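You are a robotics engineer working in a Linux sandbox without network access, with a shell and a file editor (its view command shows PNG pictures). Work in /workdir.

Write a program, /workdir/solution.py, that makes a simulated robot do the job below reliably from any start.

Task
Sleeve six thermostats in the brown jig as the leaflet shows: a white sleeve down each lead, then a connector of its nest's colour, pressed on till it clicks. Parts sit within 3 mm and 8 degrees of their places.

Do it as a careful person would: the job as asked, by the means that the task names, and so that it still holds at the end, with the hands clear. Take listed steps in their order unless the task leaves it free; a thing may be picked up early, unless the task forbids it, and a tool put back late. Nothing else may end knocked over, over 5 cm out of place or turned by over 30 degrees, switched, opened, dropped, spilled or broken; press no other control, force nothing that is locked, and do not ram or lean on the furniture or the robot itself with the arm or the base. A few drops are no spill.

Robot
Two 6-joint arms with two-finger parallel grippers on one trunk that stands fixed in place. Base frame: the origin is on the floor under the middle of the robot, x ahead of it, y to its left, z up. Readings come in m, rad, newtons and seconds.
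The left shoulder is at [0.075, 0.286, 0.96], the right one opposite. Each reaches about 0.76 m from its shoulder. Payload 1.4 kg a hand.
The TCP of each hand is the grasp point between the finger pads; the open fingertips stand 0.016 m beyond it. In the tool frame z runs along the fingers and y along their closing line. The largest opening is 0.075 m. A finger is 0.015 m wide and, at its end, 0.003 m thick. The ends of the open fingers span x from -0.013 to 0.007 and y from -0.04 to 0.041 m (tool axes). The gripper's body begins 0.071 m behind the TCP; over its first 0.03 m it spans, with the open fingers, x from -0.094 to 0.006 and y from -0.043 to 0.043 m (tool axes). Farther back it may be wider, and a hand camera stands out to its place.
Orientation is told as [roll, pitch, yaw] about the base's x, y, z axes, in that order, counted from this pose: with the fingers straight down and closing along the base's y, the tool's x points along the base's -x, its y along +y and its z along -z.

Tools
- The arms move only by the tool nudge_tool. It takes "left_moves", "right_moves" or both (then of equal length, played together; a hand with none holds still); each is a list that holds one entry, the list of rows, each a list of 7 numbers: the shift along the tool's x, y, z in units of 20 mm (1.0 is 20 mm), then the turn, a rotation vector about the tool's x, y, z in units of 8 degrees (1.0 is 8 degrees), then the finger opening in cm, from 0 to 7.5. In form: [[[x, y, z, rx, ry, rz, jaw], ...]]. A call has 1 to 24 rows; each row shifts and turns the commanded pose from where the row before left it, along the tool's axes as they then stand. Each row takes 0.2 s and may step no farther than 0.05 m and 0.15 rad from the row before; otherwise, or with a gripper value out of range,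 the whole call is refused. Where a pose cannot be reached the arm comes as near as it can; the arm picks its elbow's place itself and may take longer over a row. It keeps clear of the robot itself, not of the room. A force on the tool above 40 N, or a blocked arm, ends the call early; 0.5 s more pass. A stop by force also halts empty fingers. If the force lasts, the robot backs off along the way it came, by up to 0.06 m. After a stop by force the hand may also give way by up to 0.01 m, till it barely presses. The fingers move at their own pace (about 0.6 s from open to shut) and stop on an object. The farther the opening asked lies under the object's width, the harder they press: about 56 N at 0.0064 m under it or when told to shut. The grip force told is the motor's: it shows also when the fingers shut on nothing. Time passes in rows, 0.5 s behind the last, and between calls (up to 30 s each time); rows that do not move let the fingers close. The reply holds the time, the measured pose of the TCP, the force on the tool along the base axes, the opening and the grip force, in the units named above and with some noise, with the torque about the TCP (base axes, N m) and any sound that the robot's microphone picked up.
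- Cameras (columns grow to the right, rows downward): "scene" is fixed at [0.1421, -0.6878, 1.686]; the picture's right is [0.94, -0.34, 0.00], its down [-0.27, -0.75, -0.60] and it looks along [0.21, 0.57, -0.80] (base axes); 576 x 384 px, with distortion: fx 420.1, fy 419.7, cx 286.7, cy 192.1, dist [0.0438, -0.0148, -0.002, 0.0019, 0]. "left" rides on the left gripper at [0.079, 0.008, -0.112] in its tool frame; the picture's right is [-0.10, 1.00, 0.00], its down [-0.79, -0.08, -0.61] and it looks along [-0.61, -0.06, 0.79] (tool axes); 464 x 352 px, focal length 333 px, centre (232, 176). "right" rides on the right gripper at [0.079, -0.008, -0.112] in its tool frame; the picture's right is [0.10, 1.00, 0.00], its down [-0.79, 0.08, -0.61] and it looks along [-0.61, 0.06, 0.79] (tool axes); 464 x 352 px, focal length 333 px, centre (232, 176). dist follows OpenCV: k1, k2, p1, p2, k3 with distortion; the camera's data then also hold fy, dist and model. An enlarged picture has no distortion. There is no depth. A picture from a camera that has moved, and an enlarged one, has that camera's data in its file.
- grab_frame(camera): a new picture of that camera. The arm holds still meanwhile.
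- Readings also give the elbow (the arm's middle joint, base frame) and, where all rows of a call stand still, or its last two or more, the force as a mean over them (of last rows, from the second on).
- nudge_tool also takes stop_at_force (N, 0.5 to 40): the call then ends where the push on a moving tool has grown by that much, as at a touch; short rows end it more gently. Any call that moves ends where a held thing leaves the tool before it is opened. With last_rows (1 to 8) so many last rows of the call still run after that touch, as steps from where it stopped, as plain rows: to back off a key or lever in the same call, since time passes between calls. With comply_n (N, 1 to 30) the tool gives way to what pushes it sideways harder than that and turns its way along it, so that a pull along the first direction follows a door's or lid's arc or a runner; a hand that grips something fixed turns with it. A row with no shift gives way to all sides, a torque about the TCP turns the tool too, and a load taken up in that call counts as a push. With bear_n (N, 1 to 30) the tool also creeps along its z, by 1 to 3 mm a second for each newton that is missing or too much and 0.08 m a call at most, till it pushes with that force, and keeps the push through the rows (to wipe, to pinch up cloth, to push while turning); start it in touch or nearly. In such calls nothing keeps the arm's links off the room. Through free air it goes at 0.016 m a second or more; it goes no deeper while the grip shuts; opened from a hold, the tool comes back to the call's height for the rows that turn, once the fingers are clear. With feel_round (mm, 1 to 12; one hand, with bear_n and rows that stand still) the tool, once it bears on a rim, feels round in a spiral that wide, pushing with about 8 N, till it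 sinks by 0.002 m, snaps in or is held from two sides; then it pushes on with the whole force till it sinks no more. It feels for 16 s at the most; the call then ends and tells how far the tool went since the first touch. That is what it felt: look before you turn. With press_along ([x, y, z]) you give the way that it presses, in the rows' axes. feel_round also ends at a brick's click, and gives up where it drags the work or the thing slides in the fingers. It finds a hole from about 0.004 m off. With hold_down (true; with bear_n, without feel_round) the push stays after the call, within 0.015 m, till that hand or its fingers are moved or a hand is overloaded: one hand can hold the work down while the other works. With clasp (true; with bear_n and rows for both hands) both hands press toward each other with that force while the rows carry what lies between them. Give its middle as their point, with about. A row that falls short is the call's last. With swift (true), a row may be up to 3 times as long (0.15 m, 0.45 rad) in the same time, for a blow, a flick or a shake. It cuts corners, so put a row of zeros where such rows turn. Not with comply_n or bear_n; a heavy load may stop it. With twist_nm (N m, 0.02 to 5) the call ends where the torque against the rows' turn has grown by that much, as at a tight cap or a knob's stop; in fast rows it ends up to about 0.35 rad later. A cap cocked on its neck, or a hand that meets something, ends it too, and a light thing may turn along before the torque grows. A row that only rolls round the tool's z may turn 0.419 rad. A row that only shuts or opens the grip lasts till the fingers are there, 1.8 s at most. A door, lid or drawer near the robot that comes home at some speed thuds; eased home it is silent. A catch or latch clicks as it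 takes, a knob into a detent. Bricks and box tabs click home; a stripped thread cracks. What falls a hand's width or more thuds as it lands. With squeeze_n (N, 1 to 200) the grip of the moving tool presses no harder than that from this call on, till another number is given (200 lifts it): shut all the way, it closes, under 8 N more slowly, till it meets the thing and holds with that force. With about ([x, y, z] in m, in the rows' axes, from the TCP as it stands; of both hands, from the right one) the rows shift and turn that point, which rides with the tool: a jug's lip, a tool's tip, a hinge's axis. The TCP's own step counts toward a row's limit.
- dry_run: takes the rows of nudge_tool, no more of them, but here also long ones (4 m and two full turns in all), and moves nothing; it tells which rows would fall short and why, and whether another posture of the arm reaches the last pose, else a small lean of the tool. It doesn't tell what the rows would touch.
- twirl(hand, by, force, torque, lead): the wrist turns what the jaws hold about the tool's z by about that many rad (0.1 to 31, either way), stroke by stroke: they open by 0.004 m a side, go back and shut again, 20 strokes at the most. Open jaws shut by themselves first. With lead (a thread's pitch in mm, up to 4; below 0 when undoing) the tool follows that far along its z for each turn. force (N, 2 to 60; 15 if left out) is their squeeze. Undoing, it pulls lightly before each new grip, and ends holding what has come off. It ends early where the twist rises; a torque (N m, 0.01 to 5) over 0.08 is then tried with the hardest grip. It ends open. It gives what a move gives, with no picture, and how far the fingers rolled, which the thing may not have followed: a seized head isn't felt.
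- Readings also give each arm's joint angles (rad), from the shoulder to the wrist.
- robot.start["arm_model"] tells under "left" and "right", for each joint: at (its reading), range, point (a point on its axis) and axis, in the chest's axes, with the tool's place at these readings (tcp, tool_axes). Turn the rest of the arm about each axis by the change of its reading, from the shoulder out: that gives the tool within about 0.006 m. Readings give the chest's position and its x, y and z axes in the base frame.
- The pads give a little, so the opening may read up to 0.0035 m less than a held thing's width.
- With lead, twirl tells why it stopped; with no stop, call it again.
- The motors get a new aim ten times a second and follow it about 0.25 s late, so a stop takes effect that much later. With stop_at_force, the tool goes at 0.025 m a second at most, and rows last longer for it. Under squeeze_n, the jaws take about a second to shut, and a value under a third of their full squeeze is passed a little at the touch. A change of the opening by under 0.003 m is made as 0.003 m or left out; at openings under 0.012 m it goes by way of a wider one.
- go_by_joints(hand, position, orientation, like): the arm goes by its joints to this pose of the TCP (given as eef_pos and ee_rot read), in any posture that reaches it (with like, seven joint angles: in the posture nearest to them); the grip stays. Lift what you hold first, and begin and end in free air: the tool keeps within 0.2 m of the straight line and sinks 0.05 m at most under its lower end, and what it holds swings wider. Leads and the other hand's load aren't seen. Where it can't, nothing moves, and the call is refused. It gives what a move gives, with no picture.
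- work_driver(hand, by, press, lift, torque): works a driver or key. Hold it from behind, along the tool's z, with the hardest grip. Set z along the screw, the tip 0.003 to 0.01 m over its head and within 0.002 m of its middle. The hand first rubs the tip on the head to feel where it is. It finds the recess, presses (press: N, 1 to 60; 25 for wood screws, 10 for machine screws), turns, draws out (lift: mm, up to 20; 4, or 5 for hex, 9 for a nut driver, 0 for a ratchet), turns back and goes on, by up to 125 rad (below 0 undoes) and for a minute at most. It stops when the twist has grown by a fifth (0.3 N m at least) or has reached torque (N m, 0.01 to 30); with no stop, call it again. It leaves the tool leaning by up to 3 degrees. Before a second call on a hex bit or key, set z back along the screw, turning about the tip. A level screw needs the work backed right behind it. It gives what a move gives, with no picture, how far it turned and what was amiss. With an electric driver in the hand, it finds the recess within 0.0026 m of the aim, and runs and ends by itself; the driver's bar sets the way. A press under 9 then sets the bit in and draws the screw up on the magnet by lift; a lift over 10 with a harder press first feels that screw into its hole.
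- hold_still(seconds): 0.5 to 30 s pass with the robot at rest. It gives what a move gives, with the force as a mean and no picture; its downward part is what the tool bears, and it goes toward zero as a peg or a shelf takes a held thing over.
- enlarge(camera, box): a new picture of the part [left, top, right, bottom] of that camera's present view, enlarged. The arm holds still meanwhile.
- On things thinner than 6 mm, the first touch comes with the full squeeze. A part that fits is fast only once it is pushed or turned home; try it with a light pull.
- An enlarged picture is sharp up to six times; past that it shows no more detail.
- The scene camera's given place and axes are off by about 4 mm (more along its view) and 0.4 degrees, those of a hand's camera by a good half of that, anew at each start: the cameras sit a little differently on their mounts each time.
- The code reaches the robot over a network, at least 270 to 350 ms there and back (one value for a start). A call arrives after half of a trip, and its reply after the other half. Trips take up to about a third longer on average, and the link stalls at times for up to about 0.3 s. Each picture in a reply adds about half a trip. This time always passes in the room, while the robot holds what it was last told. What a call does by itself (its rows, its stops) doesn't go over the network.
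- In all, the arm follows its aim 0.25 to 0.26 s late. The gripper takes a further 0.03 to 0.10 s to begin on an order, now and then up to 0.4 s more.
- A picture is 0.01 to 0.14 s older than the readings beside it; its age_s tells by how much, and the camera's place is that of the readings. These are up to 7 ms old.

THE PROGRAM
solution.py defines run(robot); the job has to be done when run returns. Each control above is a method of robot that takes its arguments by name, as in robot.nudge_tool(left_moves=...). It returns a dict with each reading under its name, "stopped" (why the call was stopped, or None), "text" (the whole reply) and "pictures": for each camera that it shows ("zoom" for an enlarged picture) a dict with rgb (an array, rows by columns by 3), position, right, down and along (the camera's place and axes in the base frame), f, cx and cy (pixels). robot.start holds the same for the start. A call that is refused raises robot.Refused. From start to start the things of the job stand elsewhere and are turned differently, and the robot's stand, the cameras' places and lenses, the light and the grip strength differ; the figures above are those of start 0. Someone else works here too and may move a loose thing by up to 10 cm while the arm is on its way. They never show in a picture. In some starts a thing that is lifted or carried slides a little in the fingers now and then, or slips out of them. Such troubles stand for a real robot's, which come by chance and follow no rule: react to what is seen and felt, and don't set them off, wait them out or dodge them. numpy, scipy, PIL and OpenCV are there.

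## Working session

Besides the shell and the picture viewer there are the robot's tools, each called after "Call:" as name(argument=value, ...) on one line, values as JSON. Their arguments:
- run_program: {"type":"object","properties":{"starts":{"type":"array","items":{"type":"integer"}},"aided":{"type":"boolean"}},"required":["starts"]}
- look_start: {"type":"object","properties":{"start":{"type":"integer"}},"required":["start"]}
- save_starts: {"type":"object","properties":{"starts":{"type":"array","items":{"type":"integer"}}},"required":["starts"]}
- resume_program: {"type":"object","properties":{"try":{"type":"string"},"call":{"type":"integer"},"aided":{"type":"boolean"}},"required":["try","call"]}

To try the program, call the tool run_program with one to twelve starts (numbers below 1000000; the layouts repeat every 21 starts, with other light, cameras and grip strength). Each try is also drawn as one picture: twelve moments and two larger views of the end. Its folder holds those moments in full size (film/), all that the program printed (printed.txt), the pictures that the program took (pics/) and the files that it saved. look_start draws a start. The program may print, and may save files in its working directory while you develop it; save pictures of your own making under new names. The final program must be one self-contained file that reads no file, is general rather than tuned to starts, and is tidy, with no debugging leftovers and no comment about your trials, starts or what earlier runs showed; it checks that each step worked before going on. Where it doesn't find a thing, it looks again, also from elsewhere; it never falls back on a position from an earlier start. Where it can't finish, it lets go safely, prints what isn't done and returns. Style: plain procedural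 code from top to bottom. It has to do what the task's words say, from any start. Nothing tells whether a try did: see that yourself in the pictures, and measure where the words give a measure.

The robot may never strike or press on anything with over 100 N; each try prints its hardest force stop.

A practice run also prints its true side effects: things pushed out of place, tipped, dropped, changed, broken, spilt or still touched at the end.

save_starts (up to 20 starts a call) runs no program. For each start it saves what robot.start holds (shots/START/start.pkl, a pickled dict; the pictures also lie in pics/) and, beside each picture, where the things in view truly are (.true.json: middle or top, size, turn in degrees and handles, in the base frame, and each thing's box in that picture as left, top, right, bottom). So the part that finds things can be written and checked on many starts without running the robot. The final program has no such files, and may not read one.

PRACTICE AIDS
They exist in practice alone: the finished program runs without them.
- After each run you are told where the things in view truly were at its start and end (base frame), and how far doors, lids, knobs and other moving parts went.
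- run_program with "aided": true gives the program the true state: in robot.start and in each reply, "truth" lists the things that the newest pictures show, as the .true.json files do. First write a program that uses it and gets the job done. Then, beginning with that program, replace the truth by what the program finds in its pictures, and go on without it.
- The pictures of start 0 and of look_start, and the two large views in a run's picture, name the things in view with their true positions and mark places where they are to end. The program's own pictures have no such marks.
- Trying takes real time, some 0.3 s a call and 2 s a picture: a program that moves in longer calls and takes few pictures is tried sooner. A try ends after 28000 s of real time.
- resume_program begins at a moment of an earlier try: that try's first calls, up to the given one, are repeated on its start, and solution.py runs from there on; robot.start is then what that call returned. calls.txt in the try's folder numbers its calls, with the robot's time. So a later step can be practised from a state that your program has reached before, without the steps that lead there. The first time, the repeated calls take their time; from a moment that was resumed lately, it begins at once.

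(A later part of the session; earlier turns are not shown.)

Call:
run_program(starts=[4201,4203,4205,4207,4210,4211,4212,4214,4216,4218,4219,4220])

```text
start 4201: the program ran to its end; ended at 2394 s after 1469 calls; force stops 0; side effects: none; picture: runs/048_start4201/film.png
truly, at the start (base frame, m): stiff-lead thermostat middle [0.777, 0.181, 0.787], turned 100.0 degrees; short sleeve middle [0.537, -0.263, 0.777], turned -90.0 degrees; stiff-lead thermostat middle [0.583, 0.187, 0.787], turned -8.0 degrees; short sleeve middle [0.537, -0.305, 0.777], turned -90.0 degrees; stiff-lead thermostat middle [0.556, 0.108, 0.787], turned 105.0 degrees; short sleeve middle [0.537, -0.347, 0.777], turned -90.0 degrees; stiff-lead thermostat middle [0.539, -0.15, 0.787], turned 79.0 degrees; short sleeve middle [0.581, -0.263, 0.777], turned -90.0 degrees; stiff-lead thermostat middle [0.628, 0.13, 0.787], turned -2.0 degrees; short sleeve middle [0.581, -0.305, 0.777], turned -90.0 degrees; stiff-lead thermostat middle [0.589, -0.04, 0.787], turned 15.0 degrees; short sleeve middle [0.581, -0.347, 0.777], turned -90.0 degrees; red connector middle [0.42, -0.44, 0.745], turned 118.0 degrees; blue connector middle [0.564, -0.083, 0.745], turned 14.0 degrees; yellow connector middle [0.488, -0.114, 0.755], turned 142.0 degrees; blue connector middle [0.457, -0.235, 0.744], turned 95.0 degrees
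truly, at the end (base frame, m): stiff-lead thermostat middle [0.485, -0.074, 0.796], turned -91.0 degrees; short sleeve middle [0.485, -0.121, 0.791], turned -127.0 degrees; stiff-lead thermostat middle [0.486, 0.022, 0.796], turned -90.0 degrees; short sleeve middle [0.485, -0.073, 0.791], turned -48.0 degrees; stiff-lead thermostat middle [0.486, 0.07, 0.796], turned -90.0 degrees; short sleeve middle [0.485, 0.021, 0.791], turned -46.0 degrees; stiff-lead thermostat middle [0.484, -0.026, 0.796], turned -90.0 degrees; short sleeve middle [0.485, -0.17, 0.791], turned -46.0 degrees; stiff-lead thermostat middle [0.485, -0.121, 0.796], turned -90.0 degrees; short sleeve middle [0.485, -0.026, 0.791], turned -34.0 degrees; stiff-lead thermostat middle [0.485, -0.169, 0.796], turned -90.0 degrees; short sleeve middle [0.485, 0.07, 0.791], turned -92.0 degrees; red connector middle [0.485, 0.07, 0.845], turned -172.0 degrees; blue connector middle [0.485, 0.022, 0.845], turned 153.0 degrees; yellow connector middle [0.485, -0.17, 0.845], turned 82.0 degrees; blue connector middle [0.485, -0.073, 0.845], turned -180.0 degrees
cpu 227 nests [3, 3, 3, 3, 3, 3] good 18 troubles 3 lost 1 amiss 0 clock 2394 aside 7

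start 4203: the program ran to its end; ended at 2373 s after 1394 calls; force stops 0; side effects: none; picture: runs/048_start4203/film.png
truly, at the start (base frame, m): stiff-lead thermostat middle [0.55, 0.295, 0.787], turned 150.0 degrees; short sleeve middle [0.537, -0.113, 0.777], turned -90.0 degrees; stiff-lead thermostat middle [0.375, 0.141, 0.787], turned -159.0 degrees; stiff-lead thermostat middle [0.56, 0.237, 0.787], turned 31.0 degrees; stiff-lead thermostat middle [0.405, 0.194, 0.787], turned -95.0 degrees; stiff-lead thermostat middle [0.413, 0.02, 0.787], turned -118.0 degrees; stiff-lead thermostat middle [0.448, 0.414, 0.787], turned 118.0 degrees; red connector middle [0.362, 0.095, 0.745], turned 142.0 degrees; blue connector middle [0.586, 0.06, 0.745], turned -37.0 degrees; yellow connector middle [0.632, 0.036, 0.745], turned 108.0 degrees; blue connector middle [0.635, -0.134, 0.745], turned 176.0 degrees; red connector middle [0.383, -0.247, 0.745], turned -37.0 degrees; yellow connector middle [0.469, 0.149, 0.758], turned 122.0 degrees
truly, at the end (base frame, m): stiff-lead thermostat middle [0.485, 0.028, 0.796], turned -90.0 degrees; short sleeve middle [0.485, -0.019, 0.791], turned -22.0 degrees; stiff-lead thermostat middle [0.485, 0.221, 0.796], turned -90.0 degrees; stiff-lead thermostat middle [0.485, 0.172, 0.796], turned -90.0 degrees; short sleeve middle [0.485, 0.221, 0.791], turned -82.0 degrees; stiff-lead thermostat middle [0.485, 0.076, 0.796], turned -90.0 degrees; short sleeve middle [0.485, 0.027, 0.791], turned -81.0 degrees; stiff-lead thermostat middle [0.485, 0.124, 0.796], turned -90.0 degrees; short sleeve middle [0.484, 0.124, 0.791], turned -72.0 degrees; stiff-lead thermostat middle [0.486, -0.019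, 0.796], turned -90.0 degrees; short sleeve middle [0.484, 0.172, 0.791], turned -79.0 degrees; red connector middle [0.485, 0.027, 0.845], turned 176.0 degrees; blue connector middle [0.485, 0.076, 0.845], turned -172.0 degrees; yellow connector middle [0.485, -0.02, 0.845], turned -174.0 degrees; yellow connector middle [0.485, 0.124, 0.845], turned -59.0 degrees; ceramic spacer middle [0.455, 0.566, 0.767], turned -90.0 degrees
cpu 204 nests [3, 3, 3, 3, 3, 3] good 18 troubles 1 lost 0 amiss 0 clock 2373 aside 4

start 4205: the program ran to its end; ended at 2431 s after 1439 calls; force stops 0; side effects: none; picture: runs/048_start4205/film.png
truly, at the start (base frame, m): stiff-lead thermostat middle [0.478, 0.196, 0.787], turned 160.0 degrees; short sleeve middle [0.537, -0.313, 0.777], turned -90.0 degrees; stiff-lead thermostat middle [0.632, 0.037, 0.787], turned 178.0 degrees; short sleeve middle [0.537, -0.355, 0.777], turned -90.0 degrees; stiff-lead thermostat middle [0.585, 0.182, 0.787], turned 124.0 degrees; short sleeve middle [0.537, -0.397, 0.777], turned -90.0 degrees; stiff-lead thermostat middle [0.432, -0.044, 0.787], turned -168.0 degrees; short sleeve middle [0.581, -0.313, 0.777], turned -90.0 degrees; stiff-lead thermostat middle [0.692, 0.234, 0.787], turned -1.0 degrees; short sleeve middle [0.581, -0.355, 0.777], turned -90.0 degrees; stiff-lead thermostat middle [0.402, 0.019, 0.787], turned -120.0 degrees; short sleeve middle [0.581, -0.397, 0.777], turned -90.0 degrees; red connector middle [0.486, -0.074, 0.753], turned -153.0 degrees; blue connector middle [0.369, -0.328, 0.745], turned 162.0 degrees; yellow connector middle [0.508, -0.117, 0.759], turned 48.0 degrees; blue connector middle [0.503, -0.274, 0.745], turned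 178.0 degrees
truly, at the end (base frame, m): stiff-lead thermostat middle [0.485, -0.075, 0.796], turned -90.0 degrees; short sleeve middle [0.485, -0.076, 0.791], turned -18.0 degrees; stiff-lead thermostat middle [0.486, -0.124, 0.796], turned -90.0 degrees; short sleeve middle [0.485, -0.22, 0.791], turned -36.0 degrees; stiff-lead thermostat middle [0.485, -0.22, 0.796], turned -90.0 degrees; short sleeve middle [0.484, -0.173, 0.791], turned -18.0 degrees; stiff-lead thermostat middle [0.486, 0.02, 0.796], turned -90.0 degrees; short sleeve middle [0.486, -0.124, 0.791], turned -28.0 degrees; stiff-lead thermostat middle [0.485, -0.172, 0.796], turned -90.0 degrees; short sleeve middle [0.485, -0.029, 0.791], turned -12.0 degrees; stiff-lead thermostat middle [0.486, -0.028, 0.796], turned -90.0 degrees; short sleeve middle [0.486, 0.019, 0.791], turned -36.0 degrees; red connector middle [0.485, -0.172, 0.845], turned 177.0 degrees; blue connector middle [0.485, -0.124, 0.845], turned 176.0 degrees; yellow connector middle [0.484, -0.075, 0.845], turned 180.0 degrees; blue connector middle [0.485, -0.028, 0.845], turned 148.0 degrees
cpu 220 nests [3, 3, 3, 3, 3, 3] good 18 troubles 1 lost 0 amiss 0 clock 2431 aside 7

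start 4207: the program ran to its end; ended at 3410 s after 1972 calls; force stops 0; side effects: none; picture: runs/048_start4207/film.png
truly, at the start (base frame, m): stiff-lead thermostat middle [0.29, -0.164, 0.787], turned 11.0 degrees; short sleeve middle [0.264, -0.495, 0.777], turned -135.0 degrees; stiff-lead thermostat middle [0.537, -0.147, 0.787], turned 94.0 degrees; short sleeve middle [0.235, -0.525, 0.777], turned -135.0 degrees; stiff-lead thermostat middle [0.456, -0.055, 0.787], turned 6.0 degrees; short sleeve middle [0.205, -0.554, 0.777], turned -135.0 degrees; stiff-lead thermostat middle [0.583, -0.271, 0.787], turned 112.0 degrees; short sleeve middle [0.296, -0.526, 0.777], turned -135.0 degrees; stiff-lead thermostat middle [0.64, -0.006, 0.787], turned 114.0 degrees; short sleeve middle [0.266, -0.556, 0.777], turned -135.0 degrees; stiff-lead thermostat middle [0.516, 0.013, 0.787], turned 106.0 degrees; short sleeve middle [0.236, -0.585, 0.777], turned -135.0 degrees; red connector middle [0.434, -0.234, 0.759], turned -176.0 degrees; yellow connector middle [0.389, -0.37, 0.745], turned -105.0 degrees; blue connector middle [0.219, -0.298, 0.745], turned 141.0 degrees; red connector middle [0.462, -0.418, 0.745], turned 27.0 degrees
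truly, at the end (base frame, m): stiff-lead thermostat middle [0.327, -0.359, 0.796], turned -134.0 degrees; short sleeve middle [0.429, -0.256, 0.791], turned -130.0 degrees; stiff-lead thermostat middle [0.462, -0.223, 0.796], turned -135.0 degrees; short sleeve middle [0.361, -0.326, 0.791], turned -147.0 degrees; stiff-lead thermostat middle [0.361, -0.325, 0.796], turned -135.0 degrees; short sleeve middle [0.462, -0.222, 0.791], turned -121.0 degrees; stiff-lead thermostat middle [0.395, -0.291, 0.796], turned -136.0 degrees; short sleeve middle [0.395, -0.291, 0.791], turned -166.0 degrees; stiff-lead thermostat middle [0.293, -0.392, 0.796], turned -135.0 degrees; short sleeve middle [0.293, -0.393, 0.791], turned -63.0 degrees; stiff-lead thermostat middle [0.429, -0.256, 0.796], turned -135.0 degrees; red connector middle [0.462, -0.223, 0.845], turned 134.0 degrees; blue connector middle [0.361, -0.325, 0.845], turned -135.0 degrees; yellow connector middle [0.395, -0.291, 0.845], turned 68.0 degrees; blue connector middle [0.429, -0.256, 0.845], turned 166.0 degrees; red connector middle [0.462, -0.418, 0.745], turned 27.0 degrees
cpu 337 nests [3, 3, 3, 3, 1, 3] good 16 troubles 19 lost 1 amiss 2 clock 3410 aside 6

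start 4210: the program ran to its end; ended at 2677 s after 1560 calls; force stops 0; side effects: none; picture: runs/048_start4210/film.png
truly, at the start (base frame, m): stiff-lead thermostat middle [0.6, 0.101, 0.787], turned 14.0 degrees; short sleeve middle [0.537, -0.163, 0.777], turned -90.0 degrees; stiff-lead thermostat middle [0.375, 0.089, 0.787], turned 25.0 degrees; short sleeve middle [0.537, -0.205, 0.777], turned -90.0 degrees; stiff-lead thermostat middle [0.638, 0.157, 0.787], turned 66.0 degrees; short sleeve middle [0.537, -0.247, 0.777], turned -90.0 degrees; stiff-lead thermostat middle [0.498, 0.419, 0.787], turned 83.0 degrees; short sleeve middle [0.581, -0.163, 0.777], turned -90.0 degrees; stiff-lead thermostat middle [0.547, 0.161, 0.787], turned 85.0 degrees; short sleeve middle [0.581, -0.205, 0.777], turned -90.0 degrees; stiff-lead thermostat middle [0.54, 0.349, 0.787], turned 155.0 degrees; short sleeve middle [0.581, -0.247, 0.777], turned -90.0 degrees; red connector middle [0.413, -0.034, 0.745], turned -118.0 degrees; blue connector middle [0.369, 0.15, 0.745], turned 59.0 degrees; yellow connector middle [0.432, -0.076, 0.745], turned -24.0 degrees; blue connector middle [0.395, -0.197, 0.745], turned -126.0 degrees
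truly, at the end (base frame, m): stiff-lead thermostat middle [0.485, -0.023, 0.796], turned -90.0 degrees; short sleeve middle [0.485, -0.07, 0.791], turned -120.0 degrees; stiff-lead thermostat middle [0.485, 0.17, 0.796], turned -92.0 degrees; short sleeve middle [0.485, -0.023, 0.791], turned -105.0 degrees; stiff-lead thermostat middle [0.484, 0.122, 0.796], turned -90.0 degrees; short sleeve middle [0.484, 0.122, 0.791], turned -87.0 degrees; stiff-lead thermostat middle [0.486, -0.07, 0.796], turned -90.0 degrees; short sleeve middle [0.486, 0.026, 0.791], turned -53.0 degrees; stiff-lead thermostat middle [0.485, 0.074, 0.796], turned -90.0 degrees; short sleeve middle [0.485, 0.075, 0.791], turned -120.0 degrees; stiff-lead thermostat middle [0.485, 0.027, 0.796], turned -90.0 degrees; short sleeve middle [0.581, -0.247, 0.777], turned -90.0 degrees; red connector middle [0.485, -0.023, 0.845], turned 176.0 degrees; blue connector middle [0.485, 0.122, 0.845], turned 113.0 degrees; yellow connector middle [0.486, -0.07, 0.845], turned -180.0 degrees; blue connector middle [0.485, 0.027, 0.845], turned 154.0 degrees
cpu 272 nests [1, 3, 3, 3, 3, 3] good 16 troubles 3 lost 0 amiss 0 clock 2677 aside 5

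start 4211: the program ran to its end; ended at 2210 s after 1311 calls; force stops 0; side effects: none; picture: runs/048_start4211/film.png
truly, at the start (base frame, m): stiff-lead thermostat middle [0.397, -0.465, 0.787], turned 124.0 degrees; short sleeve middle [0.229, -0.53, 0.777], turned -135.0 degrees; stiff-lead thermostat middle [0.496, -0.154, 0.787], turned -165.0 degrees; short sleeve middle [0.199, -0.56, 0.777], turned -135.0 degrees; stiff-lead thermostat middle [0.417, -0.057, 0.787], turned 78.0 degrees; short sleeve middle [0.17, -0.59, 0.777], turned -135.0 degrees; stiff-lead thermostat middle [0.368, -0.085, 0.787], turned -158.0 degrees; short sleeve middle [0.26, -0.561, 0.777], turned -135.0 degrees; stiff-lead thermostat middle [0.307, -0.177, 0.787], turned 161.0 degrees; short sleeve middle [0.23, -0.591, 0.777], turned -135.0 degrees; stiff-lead thermostat middle [0.41, -0.147, 0.787], turned -100.0 degrees; short sleeve middle [0.201, -0.621, 0.777], turned -135.0 degrees; red connector middle [0.356, -0.574, 0.745], turned 93.0 degrees; blue connector middle [0.359, -0.226, 0.745], turned 129.0 degrees; yellow connector middle [0.226, -0.351, 0.745], turned 57.0 degrees; blue connector middle [0.382, -0.515, 0.745], turned -89.0 degrees
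truly, at the end (base frame, m): stiff-lead thermostat middle [0.258, -0.428, 0.796], turned -135.0 degrees; short sleeve middle [0.428, -0.259, 0.791], turned -65.0 degrees; stiff-lead thermostat middle [0.326, -0.361, 0.796], turned -135.0 degrees; short sleeve middle [0.394, -0.292, 0.791], turned -129.0 degrees; stiff-lead thermostat middle [0.292, -0.394, 0.796], turned -135.0 degrees; short sleeve middle [0.258, -0.428, 0.791], turned -100.0 degrees; stiff-lead thermostat middle [0.359, -0.326, 0.796], turned -135.0 degrees; short sleeve middle [0.359, -0.325, 0.791], turned -139.0 degrees; stiff-lead thermostat middle [0.428, -0.259, 0.796], turned -135.0 degrees; short sleeve middle [0.327, -0.36, 0.791], turned -101.0 degrees; stiff-lead thermostat middle [0.394, -0.293, 0.796], turned -135.0 degrees; short sleeve middle [0.292, -0.395, 0.791], turned 176.0 degrees; red connector middle [0.428, -0.258, 0.845], turned 135.0 degrees; blue connector middle [0.394, -0.293, 0.845], turned 132.0 degrees; yellow connector middle [0.359, -0.326, 0.845], turned 120.0 degrees; blue connector middle [0.326, -0.36, 0.845], turned 120.0 degrees
cpu 204 nests [3, 3, 3, 3, 3, 3] good 18 troubles 3 lost 0 amiss 0 clock 2210 aside 3

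start 4212: the program ran to its end; ended at 2627 s after 1531 calls; force stops 0; side effects: none; picture: runs/048_start4212/film.png
truly, at the start (base frame, m): stiff-lead thermostat middle [0.307, 0.108, 0.787], turned -115.0 degrees; short sleeve middle [0.537, -0.163, 0.777], turned -90.0 degrees; stiff-lead thermostat middle [0.408, 0.174, 0.787], turned 16.0 degrees; stiff-lead thermostat middle [0.571, 0.04, 0.787], turned 90.0 degrees; stiff-lead thermostat middle [0.637, 0.113, 0.787], turned 116.0 degrees; short sleeve middle [0.581, -0.163, 0.777], turned -90.0 degrees; stiff-lead thermostat middle [0.654, 0.402, 0.787], turned -85.0 degrees; short sleeve middle [0.581, -0.205, 0.777], turned -90.0 degrees; stiff-lead thermostat middle [0.532, 0.328, 0.787], turned 8.0 degrees; blue connector middle [0.468, -0.074, 0.758], turned -25.0 degrees; yellow connector middle [0.582, -0.304, 0.745], turned -152.0 degrees; blue connector middle [0.582, -0.051, 0.745], turned 49.0 degrees; red connector middle [0.46, 0.04, 0.759], turned 154.0 degrees; yellow connector middle [0.38, 0.05, 0.745], turned -92.0 degrees
truly, at the end (base frame, m): stiff-lead thermostat middle [0.485, 0.171, 0.796], turned -90.0 degrees; short sleeve middle [0.485, -0.071, 0.791], turned -121.0 degrees; stiff-lead thermostat middle [0.484, 0.026, 0.796], turned -90.0 degrees; short sleeve middle [0.485, 0.025, 0.791], turned -52.0 degrees; stiff-lead thermostat middle [0.485, -0.07, 0.796], turned -90.0 degrees; short sleeve middle [0.485, 0.121, 0.791], turned -134.0 degrees; stiff-lead thermostat middle [0.486, -0.021, 0.796], turned -90.0 degrees; short sleeve middle [0.486, -0.021, 0.791], turned -90.0 degrees; stiff-lead thermostat middle [0.484, 0.122, 0.796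], turned -90.0 degrees; short sleeve middle [0.485, 0.074, 0.791], turned -127.0 degrees; stiff-lead thermostat middle [0.486, 0.074, 0.796], turned -90.0 degrees; short sleeve middle [0.485, 0.17, 0.791], turned -130.0 degrees; blue connector middle [0.484, 0.122, 0.845], turned -135.0 degrees; yellow connector middle [0.485, -0.07, 0.845], turned 149.0 degrees; blue connector middle [0.485, 0.026, 0.845], turned -113.0 degrees; red connector middle [0.485, -0.021, 0.845], turned 155.0 degrees
cpu 240 nests [3, 3, 3, 3, 3, 3] good 18 troubles 14 lost 0 amiss 0 clock 2627 aside 7

start 4214: the program ran to its end; ended at 2325 s after 1386 calls; force stops 0; side effects: none; picture: runs/048_start4214/film.png
truly, at the start (base frame, m): stiff-lead thermostat middle [0.578, -0.1, 0.787], turned -34.0 degrees; stiff-lead thermostat middle [0.615, -0.008, 0.787], turned 172.0 degrees; short sleeve middle [0.537, -0.305, 0.777], turned -90.0 degrees; stiff-lead thermostat middle [0.35, 0.064, 0.787], turned -9.0 degrees; short sleeve middle [0.537, -0.347, 0.777], turned -90.0 degrees; stiff-lead thermostat middle [0.633, 0.115, 0.787], turned 166.0 degrees; stiff-lead thermostat middle [0.395, 0.249, 0.787], turned 60.0 degrees; short sleeve middle [0.581, -0.305, 0.777], turned -90.0 degrees; stiff-lead thermostat middle [0.543, 0.173, 0.787], turned 176.0 degrees; short sleeve middle [0.581, -0.347, 0.777], turned -90.0 degrees; red connector middle [0.441, -0.235, 0.745], turned 178.0 degrees; blue connector middle [0.642, -0.111, 0.745], turned -59.0 degrees; yellow connector middle [0.624, -0.134, 0.745], turned -3.0 degrees; blue connector middle [0.535, -0.029, 0.745], turned 57.0 degrees; red connector middle [0.415, -0.286, 0.745], turned 13.0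 degrees; yellow connector middle [0.513, -0.407, 0.745], turned -132.0 degrees
truly, at the end (base frame, m): stiff-lead thermostat middle [0.485, -0.026, 0.796], turned -90.0 degrees; short sleeve middle [0.485, -0.169, 0.791], turned -48.0 degrees; stiff-lead thermostat middle [0.485, -0.074, 0.796], turned -90.0 degrees; short sleeve middle [0.485, -0.026, 0.791], turned -21.0 degrees; stiff-lead thermostat middle [0.486, 0.07, 0.796], turned -90.0 degrees; short sleeve middle [0.485, 0.022, 0.791], turned -52.0 degrees; stiff-lead thermostat middle [0.486, -0.17, 0.796], turned -90.0 degrees; short sleeve middle [0.485, -0.123, 0.791], turned -35.0 degrees; stiff-lead thermostat middle [0.485, -0.122, 0.796], turned -90.0 degrees; short sleeve middle [0.485, -0.073, 0.791], turned -51.0 degrees; stiff-lead thermostat middle [0.486, 0.023, 0.796], turned -90.0 degrees; short sleeve middle [0.485, 0.07, 0.791], turned -75.0 degrees; red connector middle [0.485, -0.122, 0.845], turned 148.0 degrees; blue connector middle [0.485, -0.074, 0.845], turned 148.0 degrees; yellow connector middle [0.485, -0.026, 0.845], turned 155.0 degrees; blue connector middle [0.486, 0.023, 0.845], turned -172.0 degrees
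cpu 200 nests [3, 3, 3, 3, 3, 3] good 18 troubles 0 lost 0 amiss 0 clock 2325 aside 6

start 4216: the program ran to its end; ended at 2436 s after 1444 calls; force stops 0; side effects: none; picture: runs/048_start4216/film.png
truly, at the start (base frame, m): stiff-lead thermostat middle [0.57, 0.049, 0.787], turned -11.0 degrees; short sleeve middle [0.537, -0.313, 0.777], turned -90.0 degrees; stiff-lead thermostat middle [0.456, 0.201, 0.787], turned 62.0 degrees; short sleeve middle [0.537, -0.355, 0.777], turned -90.0 degrees; stiff-lead thermostat middle [0.541, 0.169, 0.787], turned -140.0 degrees; short sleeve middle [0.537, -0.397, 0.777], turned -90.0 degrees; stiff-lead thermostat middle [0.518, 0.267, 0.787], turned 97.0 degrees; short sleeve middle [0.581, -0.313, 0.777], turned -90.0 degrees; stiff-lead thermostat middle [0.544, 0.115, 0.787], turned 40.0 degrees; short sleeve middle [0.581, -0.355, 0.777], turned -90.0 degrees; stiff-lead thermostat middle [0.361, 0.014, 0.787], turned -40.0 degrees; short sleeve middle [0.581, -0.397, 0.777], turned -90.0 degrees; red connector middle [0.62, -0.106, 0.745], turned -132.0 degrees; yellow connector middle [0.393, -0.409, 0.745], turned 59.0 degrees; blue connector middle [0.44, -0.07, 0.745], turned 56.0 degrees; red connector middle [0.523, -0.185, 0.744], turned -83.0 degrees
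truly, at the end (base frame, m): stiff-lead thermostat middle [0.486, 0.02, 0.796], turned -90.0 degrees; short sleeve middle [0.485, -0.077, 0.791], turned -66.0 degrees; stiff-lead thermostat middle [0.485, -0.219, 0.796], turned -90.0 degrees; short sleeve middle [0.485, -0.219, 0.791], turned -83.0 degrees; stiff-lead thermostat middle [0.485, -0.123, 0.796], turned -90.0 degrees; short sleeve middle [0.486, -0.173, 0.791], turned -76.0 degrees; stiff-lead thermostat middle [0.485, -0.173, 0.796], turned -90.0 degrees; short sleeve middle [0.485, -0.028, 0.791], turned -30.0 degrees; stiff-lead thermostat middle [0.485, -0.077, 0.796], turned -90.0 degrees; short sleeve middle [0.485, -0.123, 0.791], turned -29.0 degrees; stiff-lead thermostat middle [0.485, -0.028, 0.796], turned -90.0 degrees; short sleeve middle [0.486, 0.02, 0.791], turned -53.0 degrees; red connector middle [0.486, -0.172, 0.845], turned -164.0 degrees; blue connector middle [0.485, -0.123, 0.845], turned 155.0 degrees; yellow connector middle [0.485, -0.219, 0.846], turned 151.0 degrees; blue connector middle [0.485, -0.028, 0.845], turned 171.0 degrees
cpu 211 nests [3, 3, 3, 3, 3, 3] good 18 troubles 1 lost 0 amiss 0 clock 2435 aside 4

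start 4218: the program ran to its end; ended at 2524 s after 1564 calls; force stops 0; side effects: none; picture: runs/048_start4218/film.png
truly, at the start (base frame, m): stiff-lead thermostat middle [0.394, 0.068, 0.787], turned 154.0 degrees; short sleeve middle [0.537, -0.163, 0.777], turned -90.0 degrees; stiff-lead thermostat middle [0.574, 0.168, 0.787], turned -68.0 degrees; short sleeve middle [0.537, -0.205, 0.777], turned -90.0 degrees; stiff-lead thermostat middle [0.534, 0.282, 0.787], turned 21.0 degrees; stiff-lead thermostat middle [0.279, 0.168, 0.787], turned -65.0 degrees; short sleeve middle [0.581, -0.163, 0.777], turned -90.0 degrees; stiff-lead thermostat middle [0.693, 0.373, 0.787], turned -117.0 degrees; short sleeve middle [0.581, -0.205, 0.777], turned -90.0 degrees; stiff-lead thermostat middle [0.529, 0.35, 0.787], turned 134.0 degrees; short sleeve middle [0.581, -0.247, 0.777], turned -90.0 degrees; red connector middle [0.36, -0.156, 0.745], turned 148.0 degrees; blue connector middle [0.377, -0.214, 0.745], turned -135.0 degrees; yellow connector middle [0.439, -0.277, 0.745], turned 176.0 degrees; blue connector middle [0.607, 0.055, 0.745], turned 47.0 degrees; yellow connector middle [0.488, -0.014, 0.755], turned -60.0 degrees
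truly, at the end (base frame, m): stiff-lead thermostat middle [0.486, 0.17, 0.796], turned -90.0 degrees; short sleeve middle [0.485, -0.022, 0.791], turned -65.0 degrees; stiff-lead thermostat middle [0.486, 0.073, 0.796], turned -90.0 degrees; short sleeve middle [0.486, 0.025, 0.791], turned -52.0 degrees; stiff-lead thermostat middle [0.484, -0.023, 0.796], turned -90.0 degrees; short sleeve middle [0.484, 0.122, 0.791], turned -57.0 degrees; stiff-lead thermostat middle [0.485, -0.07, 0.796], turned -90.0 degrees; short sleeve middle [0.485, -0.071, 0.791], turned -22.0 degrees; stiff-lead thermostat middle [0.486, 0.026, 0.796], turned -90.0 degrees; short sleeve middle [0.485, 0.073, 0.791], turned -139.0 degrees; stiff-lead thermostat middle [0.485, 0.122, 0.796], turned -90.0 degrees; short sleeve middle [0.485, 0.17, 0.791], turned -140.0 degrees; red connector middle [0.484, -0.023, 0.845], turned 148.0 degrees; blue connector middle [0.485, 0.122, 0.845], turned -172.0 degrees; yellow connector middle [0.485, 0.074, 0.845], turned -171.0 degrees; blue connector middle [0.485, 0.026, 0.845], turned -147.0 degrees
cpu 233 nests [3, 3, 3, 3, 3, 3] good 18 troubles 2 lost 0 amiss 0 clock 2524 aside 5

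start 4219: the program ran to its end; ended at 2404 s after 1459 calls; force stops 0; side effects: none; picture: runs/048_start4219/film.png
truly, at the start (base frame, m): stiff-lead thermostat middle [0.434, 0.179, 0.787], turned -177.0 degrees; short sleeve middle [0.537, -0.213, 0.777], turned -90.0 degrees; stiff-lead thermostat middle [0.367, 0.225, 0.787], turned -89.0 degrees; short sleeve middle [0.537, -0.255, 0.777], turned -90.0 degrees; stiff-lead thermostat middle [0.358, -0.046, 0.787], turned -176.0 degrees; short sleeve middle [0.537, -0.297, 0.777], turned -90.0 degrees; stiff-lead thermostat middle [0.372, 0.031, 0.787], turned -82.0 degrees; short sleeve middle [0.581, -0.213, 0.777], turned -90.0 degrees; stiff-lead thermostat middle [0.417, 0.073, 0.787], turned -93.0 degrees; short sleeve middle [0.581, -0.255, 0.777], turned -90.0 degrees; stiff-lead thermostat middle [0.663, 0.287, 0.787], turned 33.0 degrees; short sleeve middle [0.581, -0.297, 0.777], turned -90.0 degrees; red connector middle [0.547, -0.168, 0.745], turned 144.0 degrees; blue connector middle [0.573, 0.054, 0.745], turned 117.0 degrees; yellow connector middle [0.558, -0.39, 0.745], turned 139.0 degrees; blue connector middle [0.483, -0.073, 0.753], turned 1.0 degrees
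truly, at the end (base frame, m): stiff-lead thermostat middle [0.486, 0.12, 0.796], turned -90.0 degrees; short sleeve middle [0.486, -0.073, 0.791], turned -29.0 degrees; stiff-lead thermostat middle [0.485, -0.072, 0.796], turned -90.0 degrees; short sleeve middle [0.486, -0.025, 0.791], turned -36.0 degrees; stiff-lead thermostat middle [0.486, -0.025, 0.796], turned -90.0 degrees; short sleeve middle [0.486, 0.072, 0.791], turned -83.0 degrees; stiff-lead thermostat middle [0.486, 0.072, 0.796], turned -90.0 degrees; short sleeve middle [0.485, -0.12, 0.791], turned -37.0 degrees; stiff-lead thermostat middle [0.485, 0.025, 0.796], turned -90.0 degrees; short sleeve middle [0.485, 0.025, 0.791], turned -51.0 degrees; stiff-lead thermostat middle [0.485, -0.121, 0.796], turned -90.0 degrees; short sleeve middle [0.486, 0.12, 0.791], turned -59.0 degrees; red connector middle [0.485, 0.12, 0.845], turned 127.0 degrees; blue connector middle [0.485, -0.025, 0.845], turned -156.0 degrees; yellow connector middle [0.485, -0.12, 0.845], turned 142.0 degrees; blue connector middle [0.485, 0.072, 0.845], turned -114.0 degrees
cpu 201 nests [3, 3, 3, 3, 3, 3] good 18 troubles 2 lost 0 amiss 0 clock 2404 aside 7

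start 4220: the program ran to its end; ended at 2424 s after 1407 calls; force stops 0; side effects: none; picture: runs/048_start4220/film.png
truly, at the start (base frame, m): stiff-lead thermostat middle [0.503, 0.304, 0.787], turned -178.0 degrees; short sleeve middle [0.537, -0.163, 0.777], turned -90.0 degrees; stiff-lead thermostat middle [0.36, 0.331, 0.787], turned 175.0 degrees; short sleeve middle [0.537, -0.205, 0.777], turned -90.0 degrees; stiff-lead thermostat middle [0.309, 0.06, 0.787], turned -16.0 degrees; short sleeve middle [0.537, -0.247, 0.777], turned -90.0 degrees; stiff-lead thermostat middle [0.6, 0.002, 0.787], turned -10.0 degrees; stiff-lead thermostat middle [0.568, 0.415, 0.787], turned -153.0 degrees; short sleeve middle [0.581, -0.205, 0.777], turned -90.0 degrees; stiff-lead thermostat middle [0.577, 0.295, 0.787], turned -91.0 degrees; red connector middle [0.396, -0.147, 0.745], turned -15.0 degrees; blue connector middle [0.465, 0.045, 0.759], turned 17.0 degrees; yellow connector middle [0.399, 0.017, 0.745], turned 96.0 degrees; blue connector middle [0.492, -0.091, 0.759], turned 163.0 degrees; red connector middle [0.65, -0.292, 0.745], turned -123.0 degrees
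truly, at the end (base frame, m): stiff-lead thermostat middle [0.486, -0.022, 0.796], turned -90.0 degrees; short sleeve middle [0.485, -0.069, 0.791], turned -75.0 degrees; stiff-lead thermostat middle [0.485, -0.069, 0.796], turned -90.0 degrees; stiff-lead thermostat middle [0.485, 0.026, 0.796], turned -90.0 degrees; short sleeve middle [0.485, -0.023, 0.791], turned -49.0 degrees; stiff-lead thermostat middle [0.485, 0.073, 0.796], turned -90.0 degrees; red connector middle [0.485, -0.022, 0.845], turned 158.0 degrees; yellow connector middle [0.485, -0.07, 0.845], turned 164.0 degrees; blue connector middle [0.485, 0.026, 0.845], turned 157.0 degrees; ceramic spacer middle [0.455, 0.516, 0.767], turned -90.0 degrees; ceramic spacer middle [0.455, 0.56, 0.767], turned -90.0 degrees; ceramic spacer middle [0.455, 0.604, 0.767], turned -90.0 degrees; red stop ring middle [0.503, 0.516, 0.766], turned -90.0 degrees; washer middle [0.503, 0.604, 0.765], turned -90.0 degrees; adjusting spindle middle [0.551, 0.516, 0.768], turned -90.0 degrees; thumb nut middle [0.551, 0.56, 0.762], turned -90.0 degrees
cpu 209 nests [3, 3, 3, 3, 3, 3] good 18 troubles 1 lost 0 amiss 0 clock 2424 aside 3
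```

```bash
cd /workdir; for s in 4210 4207; do echo == $s; grep -E "TAKE|FIT|ASIDE|AMISS|LOST|SEARCH|STRAY|PRESS AGAIN|TROUBLE|STOPPED|TEXT|CHECKPOINT|gone|Not done|held up|off goal" runs/048_start$s/log.txt | awk '/CHECKPOINT sleeve/{f=1} f' | cut -c1-170 | head -120; done
```

```text
== 4210
1047.6 CHECKPOINT sleeve
1057.1 TAKE sleeve None right cost 0.41 pitch 25.0 grip [ 0.  0. 55.] 25.0
1077.6 FIT sleeve 5 0.35 25.23
1150.3 TAKE sleeve None right cost 0.41 pitch 25.0 grip [ 0.  0. 55.] 25.0
1169.1 FIT sleeve 4 0.34 25.03
1200.4 TROUBLE in fit: the sleeve did not go onto the lead
1203.4 FIT sleeve 3 0.4 25.03
1281.9 TAKE sleeve None right cost 0.41 pitch 25.0 grip [ 0.  0. 55.] 25.0
1301.9 FIT sleeve 4 0.37 25.17
1381.9 TAKE sleeve None right cost 1.26 pitch 32.5 grip [ 0.  0. 55.] 25.0
1402.0 FIT sleeve 2 0.3 32.38
1481.8 TAKE sleeve None right cost 2.61 pitch 40.0 grip [ 0.  0. 46.] 25.0
1502.5 FIT sleeve 1 0.52 40.27
1575.7 SEARCH sleeve
1619.2 STRAY [499.47 -43.8  759.   488.6   82.33 759.  ] None
1748.8 SEARCH sleeve
1910.5 SEARCH sleeve
1951.1 STRAY [494.5  -22.17 759.   492.47  66.29 759.  ] None
1971.0 STRAY [479.66  -1.51 759.   480.04 -32.25 759.  ] None
2083.9 CHECKPOINT connector
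2095.2 TAKE connector red left cost 1.25 pitch -15.0 grip [14.72  3.13 18.86] 20.0
2120.0 FIT connector 4 0.0 74.91
2174.4    TEXT nudge_tool ['heard: snap']
2206.0 TAKE connector yellow right cost 0.0 pitch -15.0 grip [-13.01  -0.    18.86] 20.0
2233.7 FIT connector 5 0.0 75.14
2276.2    TEXT nudge_tool ['heard: snap']
2304.4 TAKE connector blue left cost 0.0 pitch -15.0 grip [-13.01  -0.    18.86] 20.0
2334.8 FIT connector 1 0.0 74.71
2378.7    TEXT nudge_tool ['heard: snap']
2413.8 TAKE connector yellow left cost 0.0 pitch -15.0 grip [-13.01  -0.    18.86] 20.0
2445.9 FIT connector 2 0.0 74.62
2504.6    TEXT nudge_tool ['heard: snap']
2533.8 TAKE connector blue right cost 0.0 pitch -15.0 grip [13.01 -0.   18.86] 20.0
2562.8 FIT connector 3 0.0 74.64
2611.1    TEXT nudge_tool ['heard: snap']
Not done: nest 1: sleeve missing; nest 1: connector missing
== 4207
1011.9 CHECKPOINT sleeve
1019.9 TAKE sleeve None right cost 0.61 pitch 25.0 grip [ 0.  0. 55.] 25.0
1036.3 FIT sleeve 1 0.35 25.16
1117.4 TAKE sleeve None right cost 0.65 pitch 25.0 grip [ 0.  0. 55.] 25.0
1138.0 FIT sleeve 2 0.35 25.05
1203.6 TAKE sleeve None right cost 0.48 pitch 25.0 grip [ 0.  0. 55.] 25.0
1219.8 FIT sleeve 3 0.33 25.17
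1277.6 TAKE sleeve None right cost 0.53 pitch 25.0 grip [ 0.  0. 55.] 25.0
1299.3 FIT sleeve 4 0.35 25.08
1312.4 TROUBLE in fit: the lead does not show
1314.6 FIT sleeve 5 0.36 25.08
1378.5 TAKE sleeve None right cost 0.63 pitch 25.0 grip [ 0.  0. 55.] 25.0
1393.6 FIT sleeve 4 0.35 25.21
1408.0 TROUBLE in fit: the lead does not show
1410.2 FIT sleeve 0 0.49 25.21
1489.5 TAKE sleeve None right cost 0.41 pitch 25.0 grip [ 0.  0. 55.] 25.0
1506.0 FIT sleeve 4 0.34 24.96
1522.1 TROUBLE in fit: the lead does not show
1524.3 FIT sleeve 4 1.34 24.96
1532.6 TROUBLE in fit: the lead does not show
1534.8 FIT sleeve 4 2.34 24.96
1571.9 TROUBLE in fit: the sleeve did not go onto the lead
1575.4 FIT sleeve 4 3.34 24.96
1583.7 TROUBLE in fit: the lead does not show
1585.9 FIT sleeve 4 4.34 24.96
1660.4 AMISS sleeve 4 [None, None, None]
1660.4 SEARCH sleeve
1710.4 STRAY [ 366.4  -358.99  759.    429.13 -376.61  745.  ] ('sleeve', array([ 367., -358.,  759.,  428., -378.,  743.]))
1741.9 TAKE sleeve None right cost 2.43 pitch -15.0 grip [-0.   10.99 21.65] 16.0
1763.0 ASIDE sleeve [ 279.73 -108.36  745.5 ]
1797.0 TAKE sleeve None right cost 4.13 pitch -22.5 grip [-0.01 15.08 37.97] 16.0
1812.0 TROUBLE: the sleeve is not between the fingers
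1819.8 TROUBLE: a sleeve does not show where it should
1828.7 TROUBLE: a sleeve does not show where it should
1828.7 SEARCH sleeve
1879.7 STRAY [ 237.64 -227.1   745.    202.54 -169.74  745.  ] ('sleeve', array([ 201., -172.,  742.,  236., -228.,  742.]))
1911.8 TAKE sleeve None right cost 2.96 pitch -15.0 grip [ 3.45 16.3  36.36] 16.0
1935.3 TROUBLE: the fingers did not close on the sleeve
1940.5 TROUBLE: a sleeve does not show where it should
1940.5    TEXT nudge_tool ['heard: thud']
1949.4 TROUBLE: a sleeve does not show where it should
1949.4 SEARCH sleeve
2070.6 STRAY [ 349.12 -358.55  759.    318.8  -390.9   759.  ] None
2145.9 SEARCH sleeve
2262.6 STRAY [ 348.9  -358.89  759.    328.11 -380.97  759.  ] None
2332.7 SEARCH sleeve
2452.0 STRAY [ 348.48 -359.01  759.    318.16 -391.93  759.  ] None
2525.6 CHECKPOINT connector
2533.9 TAKE connector yellow right cost 0.22 pitch -22.5 grip [13.08 -0.   20.47] 20.0
2553.8 FIT connector 2 0.05 67.06
2593.5    TEXT nudge_tool ['heard: snap']
2617.3 TAKE connector red right cost 0.0 pitch -15.0 grip [-13.01   0.    18.86] 20.0
2646.2 FIT connector 0 0.0 74.75
2694.5    TEXT nudge_tool ['heard: snap']
2718.7 TAKE connector blue right cost 0.02 pitch -15.0 grip [-13.01   0.    18.86] 20.0
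2743.3 FIT connector 1 0.0 74.53
2780.7    TEXT nudge_tool ['heard: snap']
2837.0 TAKE connector yellow right cost 3.47 pitch -7.5 grip [14.36  3.05 20.7 ] 14.0
2859.6 TROUBLE: the fingers came down on something over the connector
2893.6 TAKE connector blue right cost 4.71 pitch -20.0 grip [13.09  8.45 13.  ] 37.0
2932.3 ASIDE connector [ 262.67 -117.34  747.5 ]
2975.4 TAKE connector blue right cost 0.43 pitch -30.0 grip [-12.86   0.    22.  ] 20.0
3004.2 FIT connector 3 0.03 60.3
3053.8    TEXT nudge_tool ['heard: snap']
3088.6 TAKE connector yellow right cost 4.99 pitch -37.5 grip [14.07  2.99 23.41] 14.0
3107.8 TROUBLE: the fingers came down on something over the connector
3125.7 TAKE connector yellow right cost 7.42 pitch -37.5 grip [14.07  2.99 23.41] 14.0
3156.1 TROUBLE: the fingers came down on something over the connector
3188.8 TAKE connector yellow right cost 4.24 pitch -0.0 grip [12.  4. 13.] 37.0
3230.6 ASIDE connector [ 262.67 -117.34  747.5 ]
3273.6 TAKE connector yellow right cost 1.5 pitch -30.0 grip [-12.86  -0.    22.  ] 20.0
3297.0 FIT connector 5 1.02 59.98
3348.3    TEXT nudge_tool ['heard: snap']
Not done: nest 5: sleeve missing; nest 5: connector missing
```

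```bash
cd /workdir && for s in 4201 4203 4205 4211 4212 4216 4218 4219 4220; do echo == $s; grep -E "AMISS|LOST|SEARCH|STRAY|PRESS AGAIN|TROUBLE|STOPPED|thud|held up|Not done" runs/048_start$s/log.txt | cut -c1-150 | head -30; done
```

```text
== 4201
 741.3 TROUBLE: the thermostat could not be fitted
 893.4    TEXT nudge_tool ['heard: thud', 'stopped in row 15 (left hand): the held thing left the tool; the commanded pose is now the measured one']
 897.6 STOPPED left stopped in row 15 (left hand): the held thing left the tool; the commanded pose is now the measured one [1.  0.6 0.8]
 897.6 TROUBLE: a part slipped out of the left hand
 897.6 LOST thermostat [364.98 111.59 893.91]
 900.3 SEARCH thermostat
1579.5 TROUBLE: the connector is not between the fingers
== 4203
1510.4 TROUBLE: the connector is not between the fingers
== 4205
 234.0 TROUBLE: a connector is no longer where it was
== 4211
  75.3 SEARCH connector
 150.7 TROUBLE: no free way for the right arm
 157.3 SEARCH thermostat
1818.6 TROUBLE: the fingers came down on something over the connector
1970.5   settle held up [  4.33  -6.   -13.34] [-1.6 -1.9 14.8]
1978.2 TROUBLE: the fingers came down on something over the connector
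== 4212
 181.1 TROUBLE: the connector is not between the fingers
 188.3 TROUBLE: a connector does not show where it should
 305.2 TROUBLE: a connector does not show where it should
 394.8 TROUBLE: the connector lies otherwise than was thought
 433.2 TROUBLE: the connector lies otherwise than was thought
 623.2 TROUBLE: the thermostat did not come along
 922.7 TROUBLE: a thermostat is no longer where it was
1009.0 TROUBLE: a thermostat could not be made out
1023.2 TROUBLE: a thermostat could not be made out
2394.0 TROUBLE: a connector could not be made out
2397.2 TROUBLE: a connector could not be made out
2411.2 TROUBLE: a connector could not be made out
2427.7 TROUBLE: a connector could not be made out
2492.6 TROUBLE: a connector is no longer where it was
== 4216
2141.2 TROUBLE: a connector does not show where it should
== 4218
  73.7 SEARCH connector
1684.9 TROUBLE in fit: the end of the connector does not show
2055.1 TROUBLE: the connector is not between the fingers
== 4219
1829.9 TROUBLE: a connector is no longer where it was
2001.2 TROUBLE in fit: the lead does not show
== 4220
 115.9 SEARCH connector
2245.0   settle held up [  4.23  -0.54 -15.11] [-3.3 -5.2 17.9]
2250.9   settle held up [ 10.78   5.31 -13.89] [-5.3 -6.7 14.2]
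2259.0 TROUBLE: the fingers came down on something over the connector
```

```bash
cd /workdir && echo 4210; awk '$1+0>=1465 && $1+0<=1625' runs/048_start4210/log.txt | grep -v " lower " | cut -c1-220 | head -60; grep -n "holder" runs/048_start4210/log.txt | cut -c1-200 | head -30; sed -n '/^def examine_holder/,/^def [a-z_]*(.*zzzz/p' src/6*.py | head -75; grep -n "def recount_sleeves" -A28 src/*.py | cut -d- -f3- | cut -c1-200
```

```text
4210
1474.1   verify sleeve 201 0.93 0.57
1474.1 VERIFIED sleeve 2 [np.True_]
1481.8 holder 203 [ 0.07 -2.04] 0.71
1481.8 TAKE sleeve None right cost 2.61 pitch 40.0 grip [ 0.  0. 46.] 25.0
1481.8   hover 0.0
1492.0   line up 204 [ 0.   -0.01  0.  ] 0.8
1500.0 shut sleeve 3.7
1502.5 FIT sleeve 1 0.52 40.27
1525.3     lead 206 0.57 0.77
1525.3       end 1.2 1.35 0.6
1525.3     lead 205 -1.15 0.74
1525.3       end 1.2 -0.53 0.73
1525.3   over 205 part 1.0 -0.85 -0.05 0.84
1525.3   over 206 part -1.72 0.13 -1.19 0.87
1525.3   foot [-2.49  0.15 14.54] [-0.91 -0.44]
1531.6     lead 207 -0.33 0.8
1531.6       end 1.2 0.74 0.7
1531.6   over 207 part -0.72 0.81 -0.0 0.85
1531.6   over 208 part 0.44 1.05 -0.05 0.87
1531.6   foot [ 1.07 -0.86  3.53] [-0.08 -0.14]
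1547.7     lead 209 -0.11 0.84
1547.7   over 209 part 0.05 -0.76 0.01 0.83
1547.7   over 210 part 0.45 -0.73 -0.01 0.85
1547.7   foot [ -0.38  -0.11 -10.34] [0.19 0.16]
1547.7 on lead? [ -0.38  -0.11 -10.34]
1568.0   verify sleeve 212 0.93 0.62
1568.0 VERIFIED sleeve 1 [np.True_]
1575.7 holder 214 [-0.06 -1.67] 0.67
1575.7 SEARCH sleeve
1590.5 recount [0.17 0.12 0.12 0.13 0.13 0.92 0.14 0.13 0.16 0.17 0.2  0.93 0.13 0.13 0.12 0.12 0.16 0.91]
1619.2   streaks 233 0
1619.2 STRAY [499.47 -43.8  759.   488.6   82.33 759.  ] None
4:  17.3 holder [  30.11 -253.4     6.  ] 0.9
291:1057.1 holder 151 [-0.23 -2.25] 0.61
337:1150.3 holder 162 [-0.05 -2.41] 0.71
407:1281.9 holder 181 [ 0.15 -1.76] 0.67
452:1381.9 holder 192 [-0.22 -1.96] 0.74
499:1481.8 holder 203 [ 0.07 -2.04] 0.71
535:1575.7 holder 214 [-0.06 -1.67] 0.67
def examine_holder(arm, sleeve):
    """Find the holder anew as this hand's camera has it, and with it the sleeves that stand in it."""
    holder = world["holder"]
    go_and_look(arm, holder[0], loose("sleeve"), sights_to_avoid(sleeve))
    view = look_closely(arm, holder[0], 0.24)
    note_sight(sleeve, view)
    x, share = fit_level(view, HOLDER_EDGES, np.r_[holder[0][:2], heading(holder[1][:, 0])], HOLDER_TOP, (16, 8, 4, 2, 2))
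    log("holder", view["n"], (x[:2] - holder[0][:2]) / MM, share) #dbg
    if share > 0.4:
        holder = level_frame(x, HOLDER_TOP)
    for part in loose("sleeve"):
        if "hole" in part:
            part["frame"] = (placed(holder, part["hole"] - HOLE_DEPTH * UP), holder[1])
    sleeve["examined"] = arm["side"]


# ---------------------------------------------------------------- sleeves and thermostats that have fallen

# The pale stretch of a part's axis.
PALE = dict(sleeve=(0, SLEEVE_LENGTH), thermostat=(9 * MM, LEAD_TOP - 1 * MM))
# How high the axis of a part is that lies flat.
LYING_HEIGHTS = dict(sleeve=SLEEVE_RADIUS, thermostat=9 * MM, connector=CONNECTOR_RADIUS)


def pale_ends(part):
    return placed(part["frame"], np.outer(PALE[part["kind"]], UP))


def trace_rod(pale, middle, along, mm):
    """The ends and the width of the pale streak that runs through a pixel; mm is a millimetre in pixels."""
    stations, offsets = np.arange(-100, 100, 0.5) * mm, np.arange(-6, 6.1, 0.2) * mm
    for _ in range(3):
        across = np.array([-along[1], along[0]])
        strip = sample(pale, middle + stations[:, None, None] * along + offsets[:, None] * across)
        core = strip[:, abs(offsets) < 0.9 * mm].max(1)
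        runs = ndimage.label(ndimage.binary_closing(core > 0.45 * np.median(core[abs(stations) < 6 * mm]), np.ones(7)))[0]
        run = (runs == runs[len(runs) // 2]) & (runs > 0)
        if run.sum() < 10:
            return None
        profile = np.median(strip[run], 0)
        hump = ndimage.label(profile > 0.5 * profile[abs(offsets) < 2 * mm].max())[0]
        band = hump == hump[np.argmax(profile * (abs(offsets) < 2 * mm))]
        weights = strip[run] * ndimage.binary_dilation(band, iterations=4) + 1e-6
        slope, offset = np.polyfit(stations[run], weights @ offsets / weights.sum(1), 1)
        ends = middle + np.outer(stations[run][[0, -1]], along + slope * across) + offset * across
        middle, along = ends.mean(0), unit(ends[1] - ends[0])
    return ends, band.sum() * 0.2 * mm


def like_white_tube(view, ends, width, mm):
    """Whether a streak is as long, thick, colourless and bright against both its sides as a sleeve or a lead is."""
    along = unit(ends[1] - ends[0])
    across, line = np.array([-along[1], along[0]]), np.linspace(*ends, 40)[2:-2]
    middle = np.log(np.max([sample(view["rgb"], line + offset * mm * across) for offset in (-0.5, 0, 0.5)], 0) + 15)
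    sides = [np.log(sample(view["rgb"], line + way * (width / 2 + 1.2 * mm + 1) * across).min(1) + 15) for way in (-1, 1)]
    contrast = middle.min(1) - np.max(sides, 0)
    length = norm(ends[1] - ends[0])
    long = length > 55 * mm and np.median(contrast) > 0.33
    plain = length > 30 * mm and width > 1.65 * mm and np.median(contrast) > 0.42 and np.percentile(contrast, 25) > 0.27
    return (long or plain) and width < 8.5 * mm and np.median(np.ptp(middle, axis=1)) < 0.2


def streaks_in(view, known):
    """The ends and the thickness of the pale streaks in a picture that are not those of known parts."""
    mm = MM * view["f"] / norm(on_level(view, np.array(view["rgb"].shape[1::-1]) / 2, TABLE) - view["pose"][0])
    white = cv2.GaussianBlur(view["rgb"].min(2), (0, 0), 0.6)
    ground = cv2.morphologyEx(white, cv2.MORPH_OPEN, cv2.getStructuringElement(cv2.MORPH_ELLIPSE, (2 * int(5 * mm) + 3,) * 2))
    pale = (white - ground) * view["free"]
    pixels = np.argwhere(pale > 25 + 0.3 * ground)[::max(int(mm * mm / 2), 1), ::-1].astype(float)
    angles, found = yawed(np.arange(0, 180, 2) * DEG)[:, :2, :2], []
    for _ in range(40):
        if len(pixels) < 15:
            break
        cells = np.floor(pixels @ angles / (np.array([30, 2.5]) * mm)).astype(int)
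        codes, counts = np.unique((np.arange(len(angles))[:, None] * 1000 + cells[..., 0] + 500) * 10000 + cells[..., 1] + 5000, return_counts=True)
src/62_survey.py:312:def recount_sleeves():
    """Look from three sides whether a sleeve has dropped back into one of the holder's empty holes."""
    middle = placed(world["holder"], HOLDER_SLEEVES.mean(0) + 20 * MM * UP)
    sights, shows = [], []
    for _ in range(3):
        arm = best_eye(middle, loose("sleeve"), sights, 55 * DEG)
        sights.append(unit(middle - go_and_look(arm, middle, loose("sleeve"), sights, elevation=55 * DEG)["pose"][0]))
        view = look_closely(arm, middle, 0.2)
        shows.append([find_rod(view, *placed(world["holder"], hole + np.outer((5, 45), MM * UP)), SLEEVE_RADIUS, 4 * MM, 2 * MM)[2]
                      for hole in HOLDER_SLEEVES])
    log("recount", np.array(shows).ravel()) #dbg
    for hole, qualities in zip(HOLDER_SLEEVES, np.transpose(shows)):
        known = any(norm(middle_of(part) - middle_of(sleeve_in(hole))) < 15 * MM for part in loose("sleeve"))
        if not known and np.sum(qualities > 0.7) > 1 and qualities[qualities > 0].min() > 0.55:
            take_in(sleeve_in(hole))


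def examine_holder(arm, sleeve):
    """Find the holder anew as this hand's camera has it, and with it the sleeves that stand in it."""
    holder = world["holder"]
    go_and_look(arm, holder[0], loose("sleeve"), sights_to_avoid(sleeve))
    view = look_closely(arm, holder[0], 0.24)
    note_sight(sleeve, view)
    x, share = fit_level(view, HOLDER_EDGES, np.r_[holder[0][:2], heading(holder[1][:, 0])], HOLDER_TOP, (16, 8, 4, 2, 2))
    log("holder", view["n"], (x[:2] - holder[0][:2]) / MM, share) #dbg
    if share > 0.4:
        holder = level_frame(x, HOLDER_TOP)
    for part in loose("sleeve"):
        if "hole" in part:
```

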